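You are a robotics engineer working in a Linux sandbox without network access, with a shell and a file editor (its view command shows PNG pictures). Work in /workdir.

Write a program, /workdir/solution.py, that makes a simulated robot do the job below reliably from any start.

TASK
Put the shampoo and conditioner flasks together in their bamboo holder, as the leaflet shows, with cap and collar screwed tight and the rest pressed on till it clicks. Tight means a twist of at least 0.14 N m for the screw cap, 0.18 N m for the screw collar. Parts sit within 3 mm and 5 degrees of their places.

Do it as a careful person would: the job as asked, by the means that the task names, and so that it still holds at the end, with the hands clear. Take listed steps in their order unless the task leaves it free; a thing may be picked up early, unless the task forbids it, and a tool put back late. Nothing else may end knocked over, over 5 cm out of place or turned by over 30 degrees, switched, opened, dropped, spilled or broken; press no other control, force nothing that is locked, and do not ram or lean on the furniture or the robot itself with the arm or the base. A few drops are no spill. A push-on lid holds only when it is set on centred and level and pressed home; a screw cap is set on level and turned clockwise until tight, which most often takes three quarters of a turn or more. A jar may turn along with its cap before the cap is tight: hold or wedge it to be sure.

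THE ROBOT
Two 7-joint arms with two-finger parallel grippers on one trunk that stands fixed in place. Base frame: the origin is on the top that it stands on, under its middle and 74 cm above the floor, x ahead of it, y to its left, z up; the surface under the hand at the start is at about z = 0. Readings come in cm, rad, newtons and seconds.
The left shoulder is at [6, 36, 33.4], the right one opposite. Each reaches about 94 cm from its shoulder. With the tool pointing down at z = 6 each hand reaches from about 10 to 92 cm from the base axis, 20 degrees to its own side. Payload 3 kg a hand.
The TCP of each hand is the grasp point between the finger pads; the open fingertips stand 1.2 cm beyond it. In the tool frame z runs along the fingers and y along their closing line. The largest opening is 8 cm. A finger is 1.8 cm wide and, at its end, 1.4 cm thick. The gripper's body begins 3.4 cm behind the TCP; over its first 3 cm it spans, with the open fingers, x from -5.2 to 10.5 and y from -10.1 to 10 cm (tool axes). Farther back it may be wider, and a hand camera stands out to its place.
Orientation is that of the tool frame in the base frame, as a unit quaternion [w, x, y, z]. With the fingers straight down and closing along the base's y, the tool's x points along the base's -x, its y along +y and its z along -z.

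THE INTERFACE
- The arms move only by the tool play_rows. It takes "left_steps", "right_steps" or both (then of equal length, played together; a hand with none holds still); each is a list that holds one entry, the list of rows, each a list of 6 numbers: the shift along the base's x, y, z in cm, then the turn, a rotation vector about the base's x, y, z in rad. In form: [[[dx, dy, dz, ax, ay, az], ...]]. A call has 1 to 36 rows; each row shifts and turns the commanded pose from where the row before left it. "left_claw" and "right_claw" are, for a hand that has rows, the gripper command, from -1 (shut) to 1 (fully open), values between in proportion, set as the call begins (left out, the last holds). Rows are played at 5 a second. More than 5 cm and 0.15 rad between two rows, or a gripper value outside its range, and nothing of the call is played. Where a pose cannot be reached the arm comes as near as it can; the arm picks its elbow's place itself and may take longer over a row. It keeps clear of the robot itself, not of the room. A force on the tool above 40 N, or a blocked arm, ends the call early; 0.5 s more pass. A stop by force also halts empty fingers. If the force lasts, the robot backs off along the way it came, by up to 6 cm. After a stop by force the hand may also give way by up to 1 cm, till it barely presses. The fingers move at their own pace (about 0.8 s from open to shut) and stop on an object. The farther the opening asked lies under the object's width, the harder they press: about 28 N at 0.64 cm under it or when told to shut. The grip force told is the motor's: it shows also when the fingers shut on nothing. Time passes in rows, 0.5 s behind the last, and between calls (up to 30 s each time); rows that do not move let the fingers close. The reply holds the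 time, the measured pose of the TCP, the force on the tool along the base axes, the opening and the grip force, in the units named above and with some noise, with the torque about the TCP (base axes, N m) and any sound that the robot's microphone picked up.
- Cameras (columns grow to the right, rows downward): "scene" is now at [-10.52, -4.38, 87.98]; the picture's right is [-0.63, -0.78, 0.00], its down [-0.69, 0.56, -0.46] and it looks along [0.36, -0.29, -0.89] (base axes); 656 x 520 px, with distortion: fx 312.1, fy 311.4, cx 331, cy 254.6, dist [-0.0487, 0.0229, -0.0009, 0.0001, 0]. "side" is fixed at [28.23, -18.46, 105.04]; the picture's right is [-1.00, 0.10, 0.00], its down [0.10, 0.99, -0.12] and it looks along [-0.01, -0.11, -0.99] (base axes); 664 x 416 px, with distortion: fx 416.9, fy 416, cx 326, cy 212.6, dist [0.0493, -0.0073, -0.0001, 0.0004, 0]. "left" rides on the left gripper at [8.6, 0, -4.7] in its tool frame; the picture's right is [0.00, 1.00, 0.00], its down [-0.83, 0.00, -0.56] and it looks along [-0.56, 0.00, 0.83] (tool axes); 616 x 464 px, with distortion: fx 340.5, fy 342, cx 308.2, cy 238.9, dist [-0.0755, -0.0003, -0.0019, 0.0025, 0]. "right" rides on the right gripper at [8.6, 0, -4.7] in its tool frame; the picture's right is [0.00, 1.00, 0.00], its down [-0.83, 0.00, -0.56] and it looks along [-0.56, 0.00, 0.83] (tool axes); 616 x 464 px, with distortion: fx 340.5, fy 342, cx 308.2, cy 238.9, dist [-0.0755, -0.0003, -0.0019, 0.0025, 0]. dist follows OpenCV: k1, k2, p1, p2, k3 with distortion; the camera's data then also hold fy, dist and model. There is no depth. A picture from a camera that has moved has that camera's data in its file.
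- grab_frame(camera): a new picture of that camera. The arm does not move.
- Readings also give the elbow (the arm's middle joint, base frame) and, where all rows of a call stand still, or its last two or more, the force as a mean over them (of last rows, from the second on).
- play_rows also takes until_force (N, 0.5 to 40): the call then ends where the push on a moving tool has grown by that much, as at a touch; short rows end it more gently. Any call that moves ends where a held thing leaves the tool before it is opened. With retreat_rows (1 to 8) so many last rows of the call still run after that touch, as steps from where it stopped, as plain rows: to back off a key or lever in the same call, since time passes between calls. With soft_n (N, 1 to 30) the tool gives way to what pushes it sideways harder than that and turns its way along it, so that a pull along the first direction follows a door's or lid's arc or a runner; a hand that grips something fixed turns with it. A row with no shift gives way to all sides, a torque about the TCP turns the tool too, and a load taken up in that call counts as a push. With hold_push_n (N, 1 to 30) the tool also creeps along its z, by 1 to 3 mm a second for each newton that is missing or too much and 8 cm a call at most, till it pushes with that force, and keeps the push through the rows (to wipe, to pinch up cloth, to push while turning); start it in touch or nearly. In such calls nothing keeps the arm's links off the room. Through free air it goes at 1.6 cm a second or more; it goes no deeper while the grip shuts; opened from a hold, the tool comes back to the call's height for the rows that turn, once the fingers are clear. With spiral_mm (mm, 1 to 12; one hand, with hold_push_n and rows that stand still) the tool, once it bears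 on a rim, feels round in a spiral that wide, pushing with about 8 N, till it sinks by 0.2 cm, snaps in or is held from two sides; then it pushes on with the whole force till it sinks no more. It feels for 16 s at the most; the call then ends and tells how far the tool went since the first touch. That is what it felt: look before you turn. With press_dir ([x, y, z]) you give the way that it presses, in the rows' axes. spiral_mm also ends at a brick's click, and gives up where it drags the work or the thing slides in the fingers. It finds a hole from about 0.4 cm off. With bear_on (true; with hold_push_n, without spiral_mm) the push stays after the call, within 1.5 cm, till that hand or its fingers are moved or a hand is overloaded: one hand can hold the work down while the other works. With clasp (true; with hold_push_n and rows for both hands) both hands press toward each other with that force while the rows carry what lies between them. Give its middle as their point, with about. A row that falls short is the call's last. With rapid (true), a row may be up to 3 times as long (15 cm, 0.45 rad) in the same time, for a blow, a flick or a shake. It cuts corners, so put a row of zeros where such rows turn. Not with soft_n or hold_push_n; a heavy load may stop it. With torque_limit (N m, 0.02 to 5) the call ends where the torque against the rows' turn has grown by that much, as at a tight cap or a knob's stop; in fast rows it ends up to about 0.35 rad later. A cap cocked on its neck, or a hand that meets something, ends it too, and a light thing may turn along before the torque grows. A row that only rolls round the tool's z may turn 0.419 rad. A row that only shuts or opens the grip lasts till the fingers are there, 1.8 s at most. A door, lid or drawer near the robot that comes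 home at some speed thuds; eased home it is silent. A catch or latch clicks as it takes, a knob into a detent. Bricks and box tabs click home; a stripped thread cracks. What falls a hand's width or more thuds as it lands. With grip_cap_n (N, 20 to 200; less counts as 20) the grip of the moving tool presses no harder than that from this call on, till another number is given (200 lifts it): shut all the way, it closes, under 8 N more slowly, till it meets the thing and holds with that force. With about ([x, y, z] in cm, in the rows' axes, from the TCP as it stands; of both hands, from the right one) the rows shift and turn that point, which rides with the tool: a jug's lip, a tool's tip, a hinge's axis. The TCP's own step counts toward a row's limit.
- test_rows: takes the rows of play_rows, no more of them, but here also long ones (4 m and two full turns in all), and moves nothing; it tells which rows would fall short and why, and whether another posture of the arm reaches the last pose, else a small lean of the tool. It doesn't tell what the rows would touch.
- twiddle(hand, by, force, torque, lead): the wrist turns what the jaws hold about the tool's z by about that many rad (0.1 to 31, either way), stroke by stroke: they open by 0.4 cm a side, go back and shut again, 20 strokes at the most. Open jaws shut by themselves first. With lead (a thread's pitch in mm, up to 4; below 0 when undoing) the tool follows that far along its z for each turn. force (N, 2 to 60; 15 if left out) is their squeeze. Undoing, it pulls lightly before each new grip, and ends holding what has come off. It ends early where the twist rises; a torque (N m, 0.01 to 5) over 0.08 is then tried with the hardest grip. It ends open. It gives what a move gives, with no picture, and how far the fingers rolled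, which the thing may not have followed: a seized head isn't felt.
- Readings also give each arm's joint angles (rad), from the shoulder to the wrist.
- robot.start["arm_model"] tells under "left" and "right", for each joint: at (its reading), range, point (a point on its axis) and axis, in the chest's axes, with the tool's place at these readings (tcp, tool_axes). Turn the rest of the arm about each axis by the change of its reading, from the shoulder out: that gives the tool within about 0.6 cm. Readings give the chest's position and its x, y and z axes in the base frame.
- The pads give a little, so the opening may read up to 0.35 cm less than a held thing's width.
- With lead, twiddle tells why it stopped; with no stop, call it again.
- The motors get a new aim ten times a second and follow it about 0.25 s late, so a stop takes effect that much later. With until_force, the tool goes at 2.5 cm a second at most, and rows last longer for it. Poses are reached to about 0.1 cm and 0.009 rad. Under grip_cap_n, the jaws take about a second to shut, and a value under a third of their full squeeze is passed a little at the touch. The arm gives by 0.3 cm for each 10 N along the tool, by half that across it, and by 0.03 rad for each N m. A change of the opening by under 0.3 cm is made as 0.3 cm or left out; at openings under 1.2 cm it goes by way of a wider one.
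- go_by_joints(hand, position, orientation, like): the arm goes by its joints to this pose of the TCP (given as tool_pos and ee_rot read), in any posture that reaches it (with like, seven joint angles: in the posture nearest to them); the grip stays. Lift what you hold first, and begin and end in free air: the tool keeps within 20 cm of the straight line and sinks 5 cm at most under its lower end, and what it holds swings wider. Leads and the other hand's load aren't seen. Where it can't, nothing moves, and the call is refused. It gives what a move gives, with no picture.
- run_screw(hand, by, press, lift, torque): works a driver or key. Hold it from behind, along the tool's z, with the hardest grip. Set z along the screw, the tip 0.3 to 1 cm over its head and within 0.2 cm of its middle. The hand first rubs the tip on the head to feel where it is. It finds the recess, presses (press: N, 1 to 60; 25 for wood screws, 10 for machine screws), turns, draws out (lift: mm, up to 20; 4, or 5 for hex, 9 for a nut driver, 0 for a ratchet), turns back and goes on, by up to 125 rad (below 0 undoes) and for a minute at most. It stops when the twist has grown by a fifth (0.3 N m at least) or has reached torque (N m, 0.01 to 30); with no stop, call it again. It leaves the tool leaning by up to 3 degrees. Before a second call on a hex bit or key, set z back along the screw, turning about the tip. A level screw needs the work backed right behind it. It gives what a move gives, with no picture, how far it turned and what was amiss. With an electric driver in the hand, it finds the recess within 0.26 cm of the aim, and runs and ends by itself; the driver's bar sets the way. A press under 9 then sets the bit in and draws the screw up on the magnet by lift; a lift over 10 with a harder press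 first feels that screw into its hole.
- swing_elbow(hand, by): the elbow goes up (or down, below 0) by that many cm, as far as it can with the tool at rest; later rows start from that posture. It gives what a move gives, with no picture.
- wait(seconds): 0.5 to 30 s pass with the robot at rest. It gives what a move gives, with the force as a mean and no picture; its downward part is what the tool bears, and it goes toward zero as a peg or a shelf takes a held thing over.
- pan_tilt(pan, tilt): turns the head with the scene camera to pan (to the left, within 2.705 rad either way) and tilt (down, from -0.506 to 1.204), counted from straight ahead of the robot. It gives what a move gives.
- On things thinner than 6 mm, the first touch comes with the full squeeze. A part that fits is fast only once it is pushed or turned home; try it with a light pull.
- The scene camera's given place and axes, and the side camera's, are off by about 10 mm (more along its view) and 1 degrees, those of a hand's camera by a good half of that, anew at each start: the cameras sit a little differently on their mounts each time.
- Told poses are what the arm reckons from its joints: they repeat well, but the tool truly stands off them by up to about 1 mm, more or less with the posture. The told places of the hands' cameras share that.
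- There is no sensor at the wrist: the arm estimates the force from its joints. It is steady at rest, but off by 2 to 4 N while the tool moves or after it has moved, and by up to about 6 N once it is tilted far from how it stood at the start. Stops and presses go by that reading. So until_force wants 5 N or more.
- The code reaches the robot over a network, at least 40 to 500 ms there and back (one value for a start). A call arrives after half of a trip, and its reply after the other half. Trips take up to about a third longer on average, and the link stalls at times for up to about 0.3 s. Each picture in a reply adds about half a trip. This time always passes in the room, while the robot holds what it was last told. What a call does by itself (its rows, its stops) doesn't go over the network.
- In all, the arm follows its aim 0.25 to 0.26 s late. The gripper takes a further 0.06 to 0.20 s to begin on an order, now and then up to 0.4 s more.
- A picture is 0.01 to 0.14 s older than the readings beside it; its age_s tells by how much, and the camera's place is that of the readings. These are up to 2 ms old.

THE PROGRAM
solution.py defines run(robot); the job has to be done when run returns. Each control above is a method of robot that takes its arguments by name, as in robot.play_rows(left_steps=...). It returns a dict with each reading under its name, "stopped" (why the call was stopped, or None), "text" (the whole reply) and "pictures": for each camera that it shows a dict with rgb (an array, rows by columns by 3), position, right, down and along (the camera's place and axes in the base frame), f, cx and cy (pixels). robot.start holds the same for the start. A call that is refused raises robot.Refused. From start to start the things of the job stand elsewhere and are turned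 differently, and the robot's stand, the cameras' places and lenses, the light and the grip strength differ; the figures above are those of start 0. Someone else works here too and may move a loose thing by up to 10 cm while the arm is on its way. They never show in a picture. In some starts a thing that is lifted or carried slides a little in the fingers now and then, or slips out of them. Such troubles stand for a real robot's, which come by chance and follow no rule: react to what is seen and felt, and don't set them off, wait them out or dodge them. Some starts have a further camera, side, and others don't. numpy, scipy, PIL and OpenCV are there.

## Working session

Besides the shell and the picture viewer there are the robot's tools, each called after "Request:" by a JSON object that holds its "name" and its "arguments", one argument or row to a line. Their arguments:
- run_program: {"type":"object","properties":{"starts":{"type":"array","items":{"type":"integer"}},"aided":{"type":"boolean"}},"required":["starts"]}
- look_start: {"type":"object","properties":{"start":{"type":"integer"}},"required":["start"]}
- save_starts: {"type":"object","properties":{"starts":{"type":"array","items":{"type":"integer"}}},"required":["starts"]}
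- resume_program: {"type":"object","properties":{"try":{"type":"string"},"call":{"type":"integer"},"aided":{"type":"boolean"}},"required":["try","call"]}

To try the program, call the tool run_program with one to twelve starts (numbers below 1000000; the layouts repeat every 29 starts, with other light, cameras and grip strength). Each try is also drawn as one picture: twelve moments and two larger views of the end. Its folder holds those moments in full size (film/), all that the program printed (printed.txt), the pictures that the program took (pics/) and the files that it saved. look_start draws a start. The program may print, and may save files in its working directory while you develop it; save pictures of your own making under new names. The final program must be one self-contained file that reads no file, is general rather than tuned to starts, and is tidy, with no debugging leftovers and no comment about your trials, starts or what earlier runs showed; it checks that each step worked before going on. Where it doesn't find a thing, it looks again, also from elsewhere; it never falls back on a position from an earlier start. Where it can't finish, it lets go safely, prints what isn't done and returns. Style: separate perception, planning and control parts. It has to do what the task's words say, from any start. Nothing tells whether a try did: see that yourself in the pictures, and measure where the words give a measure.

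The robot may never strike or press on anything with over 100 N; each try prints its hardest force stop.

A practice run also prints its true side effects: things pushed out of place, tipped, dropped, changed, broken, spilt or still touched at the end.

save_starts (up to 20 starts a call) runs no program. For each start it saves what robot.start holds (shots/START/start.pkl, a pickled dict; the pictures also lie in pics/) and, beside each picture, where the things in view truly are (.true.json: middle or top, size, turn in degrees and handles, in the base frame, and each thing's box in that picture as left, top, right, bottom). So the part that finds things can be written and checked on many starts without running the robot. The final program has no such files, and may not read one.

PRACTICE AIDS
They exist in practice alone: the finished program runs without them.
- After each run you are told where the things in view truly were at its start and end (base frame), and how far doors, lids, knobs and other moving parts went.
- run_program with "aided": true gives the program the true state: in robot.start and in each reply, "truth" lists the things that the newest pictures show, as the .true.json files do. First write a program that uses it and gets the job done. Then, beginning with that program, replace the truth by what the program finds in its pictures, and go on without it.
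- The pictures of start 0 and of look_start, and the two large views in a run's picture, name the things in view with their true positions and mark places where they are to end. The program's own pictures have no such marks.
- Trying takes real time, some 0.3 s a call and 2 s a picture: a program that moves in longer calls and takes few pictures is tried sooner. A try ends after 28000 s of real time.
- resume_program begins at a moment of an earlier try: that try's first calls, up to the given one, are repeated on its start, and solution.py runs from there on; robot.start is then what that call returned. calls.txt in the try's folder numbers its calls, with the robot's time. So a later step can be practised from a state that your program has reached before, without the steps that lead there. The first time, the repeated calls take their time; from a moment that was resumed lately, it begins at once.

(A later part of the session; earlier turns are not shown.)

```bash
cd /workdir/dev && cat k_plan.py
```

```text
# --------------------------------------------------------------------------
# Planning: grasps, views, and which hand takes a part where
# --------------------------------------------------------------------------

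APPROACH = 9.0      # a part is looked at from this far before it is grasped
HOVER = 3.0         # gap under a held part while its place is looked at
LIFT = 5.0
UNKNOWN_HEIGHT = 16.0   # nothing but the leaflet stands taller on the table
OUT_OF_REACH = 100.0
END_GRIP = 9.0      # cost of gripping an oval by its ends, between which it tends to twist
HOLDER_SHIFTS = (4.0, 7.0)
READY = {"wall": np.array([1.0, -0.6, 0, 2.2, 0, 1.45, -0.8]), "room": np.array([-0.2, -0.4, 0, 2.1, 0, 1.4, -0.8])}
PARKED = {"wall": np.array([0.9, -0.75, 0, 1.6, 0, 2.2, -0.8]), "room": np.array([-2.0, -0.3, 0, 2.1, 0, 1.4, -0.8])}

Grasp = namedtuple("Grasp", "tool span opening cost")       # tool: its pose in the part's frame
Reach = namedtuple("Reach", "cost tool posture")            # posture: where the straight way to the tool pose begins
Landing = namedtuple("Landing", "cost tool pose")           # the tool as a part touches down, and the part as it settles
Transfer = namedtuple("Transfer", "cost name hand grasp pick spot")     # spot: a stop on the table, or None

HOLDER_GRASPS = [      # by the web between the pockets, or by an end wall
    Grasp(pose([x, 0.45, 3.4], yawed(heading) @ turn([0, lean, 0]) @ tool_down(0)), span, span + 1.1, abs(x) / 5 + abs(lean))
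    for x, span in ((0, 4.6), (9.4, 2.4), (-9.4, 2.4)) for heading in (PI / 2, -PI / 2) for lean in (0, 0.25, -0.25)]


def cheapest(options):
    return min(filter(None, options), key=lambda option: option.cost, default=None)


def solids_of(name, T):
    if name == HOLDER:
        return [Solid(T @ pose([0, 0, HOLDER_SIZE[2] / 2]), HOLDER_SIZE / 2)]
    if name == LEAFLET:
        width, height = LEAFLET_SIZE
        return [Solid(T @ LEAFLET_SHEET @ pose([0, 7, height / 2]), (width / 2 + 1, 7.6, height / 2 + 1))]
    shape = SHAPES[name]
    z, a, b = shape.rings[:, :3].T
    shoulder = shape.height if shape.round else z[a > b].max()
    solids = [Solid(T @ pose([0, 0, shoulder / 2]), (a.max(), b.max(), shoulder / 2), 0.9 * b.max())]
    if shoulder < shape.height:
        solids.append(Solid(T @ pose([0, 0, shape.height / 2]), (a[-1], a[-1], shape.height / 2), a[-1]))
    return solids


def load_spheres(name, held):
    shape = SHAPES[name]
    half = np.array([shape.length / 2, shape.width / 2, 0])
    spheres = spheres_in(-half, half + [0, 0, shape.height], min(shape.width, shape.height) / 2)
    return np.c_[apply(held, spheres[:, :3]), spheres[:, 3] * 1.25]


def lifted(tool):
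    """Where the tool goes with a part that it has taken: up, and partly back the way it came."""
    return shifted(tool, LIFT * unit(UP - tool[:3, 2]))


def grasp_at(name, tool, span, cost):
    """The grasp at a tool pose, drawn back till the palm clears the part; a list of one, or none."""
    for back in (0, 0.4, 0.8):
        centres = placed_spheres(backed(tool, back), HAND_SPHERES)
        if min((solid.distance(centres) - HAND_SPHERES[:, 3]).min() for solid in solids_of(name, np.eye(4))) > 0.25:
            return [Grasp(backed(tool, back), span, min(WIDEST, span + 1.5), cost + back)]
    return []


def fitting_grasps(step):
    """Grasps with which a part can be put on its seat: from above, and slanted for an oval one."""
    shape, found = SHAPES[step.name], []
    if shape.round:
        return grasp_at(step.name, pose([0, 0, step.grip], tool_down(0)), shape.width, 0)
    for across, span in ((0, shape.width), (PI / 2, shape.length)):
        for pitch in np.radians([0, 20, -20, 35, -35, 48, -48, 65, -65, 88]):
            tool = pose([0, 0, step.grip], yawed(across) @ turn([0, pitch, 0]) @ tool_down(0))
            cost = (0.5 + 0.5 * abs(pitch) if pitch else 0) + (END_GRIP if across else 0)
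            found += grasp_at(step.name, tool, span, cost)
    return sorted(found, key=lambda grasp: grasp.cost)


def table_grasps(name, rest, fine):
    """Grasps for moving a part about on the table; fine adds awkward ones for a part that is hemmed in."""
    shape, found, resting = SHAPES[name], [], rest.pose
    if 0 < rest.tilt < PI:
        axis = middle_of(name, resting)[2]
        holds = [(PI / 2 + half, shape.length, share * shape.height, max(1.6, axis + 0.6), 0.5 + 4 * abs(share))
                 for half in (0, PI) for share in (0, 0.18, -0.18)]
        holds += [(half, shape.height, 0, axis + 1.3, 2.5) for half in (0, PI) if not shape.round]
    else:
        spans = [(0, shape.width, 0)] + ([] if shape.round else [(PI / 2, shape.length, END_GRIP / 3)])
        depths = [(1.8, 0.5)] + ([(0.7, 2.5), (0, 3.5)] if fine and shape.round else [])
        holds = [(heading, span, 0, max(1.7, shape.height - depth - (0 if shape.round else shape.height / 12)), cost + extra)
                 for heading, span, extra in spans for depth, cost in depths]
    leans = np.radians(np.arange(-72, 73, 6) if fine else [0, 15, -15, 27, -27, 42, -42, 48])
    skews = (0, 0.14, -0.14, 0.28, -0.28) if fine and not shape.round else (0,)
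    for heading, span, offset, height, cost in holds:
        for skew in skews:
            chord = span / math.cos(skew) + 1.8 * abs(math.tan(skew))
            for lean in leans if chord < WIDEST - 0.35 else []:
                aside = offset + min(0.6, 1.5 * abs(lean)) * np.sign(lean)
                tool = pose(rotation=yawed(heading + skew)) @ pose([aside, 0, height], turn([0, lean, 0]) @ tool_down(0))
                found += grasp_at(name, inverse(resting) @ tool, chord, cost + 0.7 * abs(lean) + 8 * abs(skew))
    return sorted(found, key=lambda grasp: grasp.cost)


def landings(name, grasp):
    """The ways to set a held part down at the origin. It may touch down askew, so long as it then falls into a rest."""
    shape, spheres, best = SHAPES[name], tool_spheres(grasp.opening), {}
    leans = np.radians(np.arange(-48, 89))
    for lean, R in zip(leans, turn(np.outer(leans, [0, 1, 0])) @ tool_down(0) @ grasp.tool[:3, :3].T):
        part = shape.grounded(R)
        rest = shape.rest_for(part)
        side = unit(R[2, :2]) if shape.round else np.array([0, math.copysign(1, R[2, 1])])
        up = R @ np.r_[math.sin(rest.tilt) * side, math.cos(rest.tilt)]
        fall = math.acos(min(1, up[2]))
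        share = fall / max(0.1, rest.most - rest.tilt if tilt_of(part) > rest.tilt else rest.tilt - rest.least)
        cost, kind = 12 * share ** 2 + 2 * fall + max(0, lean - 0.85) * 5, (rest.tilt, lean > 0.85)
        if share < (0.85 if shape.round else 0.4) and (kind not in best or cost < best[kind].cost):
            tool = part @ grasp.tool
            if Space.gap(placed_spheres(tool, spheres), spheres[:, 3], [], FINGER_SPHERES) > 0.4:
                best[kind] = Landing(cost, tool, shape.grounded(turn(fall * unit(np.cross(up, UP))) @ R))
    return list(best.values())


def touch_down(name, grasp, tool, spot):
    """The tool's and the part's pose of a planned landing, made good for how the part is really held."""
    for landing in sorted(landings(name, grasp), key=lambda landing: landing.cost):
        if abs(tilt_of(landing.pose) - tilt_of(spot)) < 0.1 and abs(math.asin(landing.tool[2, 0]) - math.asin(tool[2, 0])) < 0.2:
            place = pose(middle_of(name, spot) * [1, 1, 0], yawed(math.atan2(-tool[0, 1], tool[1, 1])))
            return place @ landing.tool, place @ landing.pose
    return tool, spot


class Planner:
    """Chooses among hands, grasps and postures, with the idle arm parked."""

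    def __init__(self, world):
        self.world, self.shunned = world, {hand: [] for hand in HANDS}
        leaflet = world.poses[LEAFLET]
        back = leaflet[:3, 1]
        feet = {hand: foot_of(hand) for hand in HANDS}
        inner = max(HANDS, key=lambda hand: feet[hand] @ back)
        self.sides = {inner: "wall", other_hand(inner): "room"}
        behind, beside = leaflet[:3, 3] + 13 * back, feet[inner] + 25 * back
        along = unit(behind - beside)
        normal = unit(back - (back @ along) * along)
        self.wall = Solid(pose(behind + 50 * normal, np.c_[along, normal, UP]), (300, 50, 300))
        self.anchors = [foot[:2] for foot in feet.values()] + list(apply(leaflet, [(-21, -9, 0), (21, -9, 0)])[:, :2])

    def parked(self, hand, work=None):
        """An idle arm's posture; it turns its back on work that comes near its foot, and leans away."""
        x, y = (np.inf, 0) if work is None else (work - foot_of(hand))[:2]
        if self.sides[hand] == "wall" or math.hypot(x, y) > 27:
            return PARKED[self.sides[hand]]
        away = math.atan2(y if hand == "right" else -y, x) - PI
        return np.array([min((-2.7, -2.1, -1.5), key=lambda q: abs(q - away)), 0.5, 0, 1.5, 0, 1.2, -0.8])

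    def ready(self, hand):
        return READY[self.sides[hand]]

    def solids(self, without=()):
        things = [solid for name, T in self.world.poses.items() if name not in without for solid in solids_of(name, T)]
        return things + [self.wall]

    def unknown_solids(self):
        """Where things may stand that have not been found yet."""
        heights = [SHAPES[name].height if name in SHAPES else HOLDER_SIZE[2] for name in self.world.missing() if name != LEAFLET]
        return [Solid(pose([50, 0, 0]), (50, 90, min(UNKNOWN_HEIGHT, max(heights) + 1)))] if heights else []

    def space(self, hand, without=(), work=None):
        return Space(hand, self.solids(without), self.parked(other_hand(hand), work))

    def reach(self, space, choices, tool, ways, near=None, bound=np.inf):
        """The easiest of some tool poses. ways(T) gives the poses that straight moves lead from or to."""
        best, choices = None, np.array([T for T in choices if abs(T[2, 1]) < 0.25 and T[2, 2] < 0.1])
        for T in choices[space.tool_gap(choices, tool) > 0.35] if len(choices) else []:
            ends = ways(T)
            swept = np.array([T] + [stepped(T, pose_gap(T, end) * share) for end in ends for share in (.2, .45, .7, 1)])
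            gap = space.tool_gap(swept, tool).min()
            if gap < 0.35:
                continue
            for cost, joints in best_postures(space, T, 2, near):
                cost += 0.8 * max(0, 2 - gap)
                if cost >= bound:
                    break
                paths = [follow(space.hand, joints, end) for end in ends]
                if any(path is None or space.arm_gap(path).min() < 0.3 for path in paths):
                    continue
                posture = paths[0][-1]
                cost += 4 * max(0, 1 - joint_room(np.vstack(paths)).min() / 0.15) + self.dislike(space.hand, posture)
                if cost < bound and follow(space.hand, posture, T) is not None:
                    best, bound = Reach(cost, T, posture), cost
        return best

    def dislike(self, hand, posture):
        """Extra cost of a posture for being like ones that have led to trouble."""
        return sum(6 * math.exp(-np.sum((posture - bad) ** 2) / 0.5) for bad in self.shunned[hand])

    def pick(self, hand, name, grasp, T, bound=np.inf):
        choices = [T @ like @ grasp.tool for like in likenesses(SHAPES[name])]
        return self.reach(self.space(hand, [name], T[:3, 3]), choices, tool_spheres(grasp.opening),
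                          lambda tool: [backed(tool, APPROACH), lifted(tool)], bound=bound)

    def place(self, hand, step, grasp):
        seat, rise = self.world.seat(step), self.world.free_height(step) + HOVER
        choices = [seat @ like @ grasp.tool for like in likenesses(SHAPES[step.name])]

        def ways(tool):
            strokes = [tool @ pose(rotation=yawed(a)) for a in (-1.3, 1.3)] if step.fixing == "screw" else []
            return [shifted(tool, rise * UP), backed(tool, APPROACH)] + strokes

        without = [step.name] + ([] if step.base == HOLDER else self.world.stack(step))
        return self.reach(self.space(hand, without, seat[:3, 3]), choices, tool_spheres(grasp.opening), ways)

    def press(self, hand, step, near=None):
        """The pose in which the shut fingertips touch the top of a seated part."""
        top = self.world.seat(step) @ pose([0, 0, SHAPES[step.name].height + FINGER_REACH])
        choices = [top @ pose(rotation=tool_down(a)) for a in np.arange(12) * PI / 6]
        return self.reach(self.space(hand, self.world.stack(step) + [step.name], top[:3, 3]), choices, tool_spheres(0),
                          lambda tool: [backed(tool, APPROACH)], near)

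    def direct(self, step, T, active, places):
        """The best way to bring a part from pose T straight to its seat. places keeps what is worked out."""
        best = None
        for hand in sorted(HANDS, key=lambda hand: hand != active):
            for index, grasp in enumerate(fitting_grasps(step)):
                cost = grasp.cost + (0 if hand == active else 1.2)
                bound = np.inf if best is None else best.cost
                if cost >= bound or places.get((hand, index), True) is None:
                    continue
                pick = self.pick(hand, step.name, grasp, T, bound - cost)
                if pick is None:
                    continue
                if (hand, index) not in places:
                    places[hand, index] = self.place(hand, step, grasp)
                if places[hand, index] is not None and cost + pick.cost + places[hand, index].cost < bound:
                    best = Transfer(cost + pick.cost + places[hand, index].cost, step.name, hand, grasp, pick, None)
        return best

    def on_table(self, points):
        """Whether points lie among places where things have been seen to stand."""
        hull = cv2.convexHull(np.array(self.anchors + self.world.table_marks, np.float32))
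        return np.array([cv2.pointPolygonTest(hull, (float(x), float(y)), False) > 0 for x, y in points[:, :2]])

    def free_spots(self, name):
        """Bare places on the table that are easy for both hands, the best first."""
        points = np.array([(x, y, 4.0) for x in range(10, 70, 2) for y in range(-60, 61, 2)])
        points = points[self.on_table(points)]
        solids = self.solids([name]) + CAMERA_MAST + ARM_FEET
        room = np.min([solid.distance(points - lower * UP) for solid in solids for lower in (0, 3)], 0)
        room -= max(SHAPES[name].length, SHAPES[name].height) / 2
        cost = np.maximum(0, 8 - room)
        for hand in HANDS:
            away = np.linalg.norm((points - foot_of(hand))[:, :2], axis=1)
            cost += 0.4 * np.maximum(0, np.abs(away - 50) - 12)
        spots = []
        for i in np.argsort(cost):
            if room[i] > 2 and all(np.linalg.norm(points[i, :2] - spot[:2]) > 7 for spot in spots):
                spots.append(points[i] * [1, 1, 0])
        return spots[:4]

    def table_picks(self, step, active, enough=12, drawback=lambda grasp: 0):
        """Ways to pick a part up, the best first: (cost, hand, grasp, reach). drawback adds to a grasp's cost."""
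        name, T, picks = step.name, self.world.poses[step.name], []
        for fine in (False, True):
            grasps = table_grasps(name, SHAPES[name].rest_for(T), fine) + ([] if fine else fitting_grasps(step))
            for cost, grasp in sorted(((grasp.cost + drawback(grasp), grasp) for grasp in grasps), key=lambda entry: entry[0]):
                for hand in HANDS:
                    pick = self.pick(hand, name, grasp, T) if len(picks) < enough and cost < OUT_OF_REACH else None
                    if pick is not None:
                        picks.append((cost + pick.cost + (0 if hand == active else 1.2), hand, grasp, pick))
            if picks:
                break
            enough = min(enough, 4)
        return sorted(picks, key=lambda entry: entry[0])

    def ways_down(self, hand, name, grasp, landing, points):
        """The ways to land a held part at some points, the easiest first: (reach, pose of the part)."""
        space, spheres, found = self.space(hand, [name]), tool_spheres(grasp.opening), []
        distinct = 12 if abs(landing.pose[2, 2]) < 0.99 else 1 if SHAPES[name].round else 6
        for point in points:
            for first in range(distinct):
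                choices = [pose(point, yawed(k * PI / 6)) @ landing.tool for k in range(first, 12, distinct)]
                reach = self.reach(space, choices, spheres, lambda tool: [shifted(tool, 4 * UP), backed(tool, APPROACH)])
                if reach is not None:
                    found.append((reach, reach.tool @ inverse(landing.tool) @ landing.pose))
        return sorted(found, key=lambda way: way[0].cost)

    def put_down(self, hand, name, grasp, spot=None):
        """The reach for setting a held part down, and its pose then: as like the given one as can be."""
        def unlikeness(way):
            return 0 if spot is None else np.linalg.norm(pose_gap(spot, nearest_likeness(SHAPES[name], way[1], spot))[3:])

        tilt = 0 if spot is None else tilt_of(spot)
        options = sorted(landings(name, grasp), key=lambda landing: landing.cost + 10 * abs(tilt_of(landing.pose) - tilt))
        for points in ([] if spot is None else [middle_of(name, spot) * [1, 1, 0]], self.free_spots(name)):
            for landing in options:
                ways = self.ways_down(hand, name, grasp, landing, points)
                if ways:
                    return min(ways, key=lambda way: way[0].cost + 20 * unlikeness(way))
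        raise Failure(f"there is no place to put the {name} down")

    def relay(self, step, active, places=None):
        """The best way to move a part to a bare spot; given places, to a pose nearer to being fitted."""
        name, shape, now = step.name, SHAPES[step.name], tilt_of(self.world.poses[step.name])
        points, onward, best = self.free_spots(name), {}, None

        def fits(landing):
            return tilt_of(landing.pose) < (0.1 if shape.round else 2)

        def worth(landing):
            tilt = tilt_of(landing.pose)
            if places is None or fits(landing):
                return landing.cost if tilt < now + 0.2 else np.inf
            return landing.cost + 10 + 5 * tilt if tilt < now - 0.2 else np.inf

        def drawback(grasp):
            return min(map(worth, landings(name, grasp)), default=np.inf)

        for tried, (cost, hand, grasp, pick) in enumerate(self.table_picks(step, active, 16, drawback)):
            if best is not None and tried > 4:
                break
            for landing in landings(name, grasp):
                ways = self.ways_down(hand, name, grasp, landing, points) if worth(landing) < np.inf else []
                for rank, (down, spot) in enumerate(ways):
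                    total = cost - drawback(grasp) + worth(landing) + down.cost
                    if best is not None and (rank > 2 or total + 1 > best.cost):
                        break
                    if places is not None and fits(landing):
                        key = (hand, *spot[:3, 2:].round(1).ravel(), shape.round or round(heading_of(spot) % PI, 1))
                        if key not in onward:
                            onward[key] = self.direct(step, spot, hand, places)
                        total += onward[key].cost if onward[key] else 30 if now > 2 else np.inf
                    if total < (np.inf if best is None else best.cost):
                        best = Transfer(total, name, hand, grasp, pick, spot)
        return best

    def make_way(self, step, active):
        """A move that brings a hemmed-in part into the open, or else a loose neighbour that is in the way."""
        relay, trial, tried = self.relay(step, active), self.after(()), []
        if relay is not None:
            return relay
        middle = middle_of(step.name, self.world.poses[step.name])
        loose = [other for other in self.world.loose() if other != step]
        for other in sorted(loose, key=lambda other: np.linalg.norm(self.world.poses[other.name][:3, 3] - middle))[:4]:
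            del trial.world.poses[other.name]
            tried.append(other)
            if trial.table_picks(step, active, 1):
                return next(filter(None, (self.relay(blocker, active) for blocker in tried[::-1])), None)
        return None

    def transfer(self, step, active):
        """How to get a part on its way: straight to its seat if that is easy, else by way of the table."""
        places = {}
        options = [self.direct(step, self.world.poses[step.name], active, places)]
        if options[0] is None or options[0].cost > 6:
            relay = self.relay(step, active, places)
            options.append(relay and relay._replace(cost=relay.cost + 1))
        best = cheapest(options)
        if best is None and any(self.place(hand, step, grasp) for hand in HANDS for grasp in fitting_grasps(step)):
            return self.make_way(step, active)
        return best

    def after(self, steps):
        """A planner for the state in which these steps are done."""
        planner = copy.deepcopy(self)
        for step in steps:
            planner.world.fix(step)
        return planner

    def early_move(self, active):
        """A move that is needed before the flasks go in, lest a seat or a part be out of reach later; or None."""
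        if self.seats_cost() >= OUT_OF_REACH:
            return self.holder_shift(active)
        for index, step in enumerate(STEPS):
            if step.name in self.world.poses and not self.after(STEPS[:index]).table_picks(step, active, 1):
                move = self.make_way(step, active) or self.holder_shift(active, step)
                if move is not None:
                    return move
        return None

    def seats_cost(self):
        """How awkward the round parts' seats are to reach."""
        planner, total = self.after(()), 0
        for step in STEPS:
            if SHAPES[step.name].round:
                reaches = [planner.place(hand, step, fitting_grasps(step)[0]) for hand in HANDS]
                total += min((reach.cost for reach in reaches if reach), default=OUT_OF_REACH)
            planner.world.fix(step)
        return total

    def holder_shift(self, active, hemmed=None):
        """The least shift of the empty holder that leaves the seats and a hemmed-in part in reach, or what clears its way."""
        holder, options = self.world.poses[HOLDER], []
        outline = apply(holder, spheres_in(HOLDER_SIZE * [-0.5, -0.5, 0], HOLDER_SIZE * [0.5, 0.5, 1], 1.0)[:, :3])

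        def bars(solids, shift):
            gaps = np.array([[solid.distance(outline + share * shift).min() for share in (0, 0.5, 1)] for solid in solids])
            return (gaps[:, 1:] < np.minimum(gaps[:, :1], 1.8)).any()

        for distance in HOLDER_SHIFTS:
            for heading in np.arange(12) * PI / 6:
                shift, trial = distance * yawed(heading)[:, 0], self.after(())
                trial.world.put(HOLDER, shifted(holder, shift))
                if bars(solids_of(LEAFLET, self.world.poses[LEAFLET]) + CAMERA_MAST + ARM_FEET, shift) or (
                        hemmed and not trial.table_picks(hemmed, None, 1)):
                    continue
                blockers = [step for step in self.world.loose() if bars(solids_of(step.name, self.world.poses[step.name]), shift)]
                options.append((trial.seats_cost() + 10 * len(blockers), shift, blockers))
            for cost, shift, blockers in sorted(options, key=lambda option: option[0]):
                move = cost < OUT_OF_REACH and (self.relay(blockers[0], active) if blockers else self.holder_pick(shift))
                if move:
                    return move
        return None

    def holder_pick(self, shift):
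        holder, options = self.world.poses[HOLDER], []
        for hand in HANDS:
            for grasp in HOLDER_GRASPS:
                pick = self.reach(
                    self.space(hand, [HOLDER], holder[:3, 3]), [holder @ grasp.tool], tool_spheres(grasp.opening),
                    lambda tool: [backed(tool, APPROACH), shifted(tool, shift), backed(shifted(tool, shift), APPROACH)])
                options.append(pick and Transfer(pick.cost + grasp.cost, HOLDER, hand, grasp, pick, shifted(holder, shift)))
        return cheapest(options)

    def view(self, hand, target, distance, tool, used, near):
        """A posture whose camera looks at a point, from another side than the used tool poses did."""
        things = self.solids(self.world.lost) + CAMERA_MAST + ARM_FEET
        space, best = Space(hand, self.solids() + self.unknown_solids(), self.parked(other_hand(hand))), None
        for pitch in (0.0, 0.3, 0.55, -0.25):
            for heading in np.arange(12) * PI / 6:
                R = yawed(heading) @ turn([0, pitch, 0]) @ tool_down(0)
                T = pose(target - R @ (CAMERA_PLACE + distance * CAMERA_SIGHT), R)
                sight = np.linspace(apply(T, CAMERA_PLACE), target, 12)[:-2]
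                if space.tool_gap(T[None], tool)[0] < 2.5:
                    continue
                hidden = min(solid.distance(sight).min() for solid in things) < 0.5
                sameness = sum(max(0, T[:3, 1] @ other[:3, 1] + 0.6) ** 2 for other in used[-4:])
                for cost, joints in best_postures(space, T, 1, near):
                    cost += 1.5 * sameness + 0.5 * abs(pitch) + 6 * hidden + self.dislike(hand, joints)
                    if best is None or cost < best.cost:
                        best = Reach(cost, T, joints)
        return best

    def search_spot(self, name, seen):
        """The next point to look at for a missing thing, and from how far. seen lists (point, view) of earlier looks."""
        known = self.world.poses.get(name, self.world.poses.get(HOLDER))
        middle = np.array([30.0, 0, 0]) if known is None else known[:3, 3] * [1, 1, 0]
        points = np.array([(x, y, 1.0) for x in range(-2, 76, 3) for y in range(-69, 70, 3)])
        points = points[np.min([solid.distance(points) for solid in self.solids(self.world.lost) + ARM_FEET], 0) > 0.5]
        chance = np.exp(-np.linalg.norm(points - middle, axis=1) / (12 if name in self.world.lost else 25))
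        for point, view in seen:
            chance *= np.where(np.linalg.norm(points - point, axis=1) < 8, 0.5, 1)
            if view is not None:
                chance *= 1 - 0.95 * view.coverage(points)
        gain = (np.linalg.norm(points[:, None] - points, axis=-1) < 14) @ chance
        return points[gain.argmax()], 36 if len(seen) < 8 else 28
```

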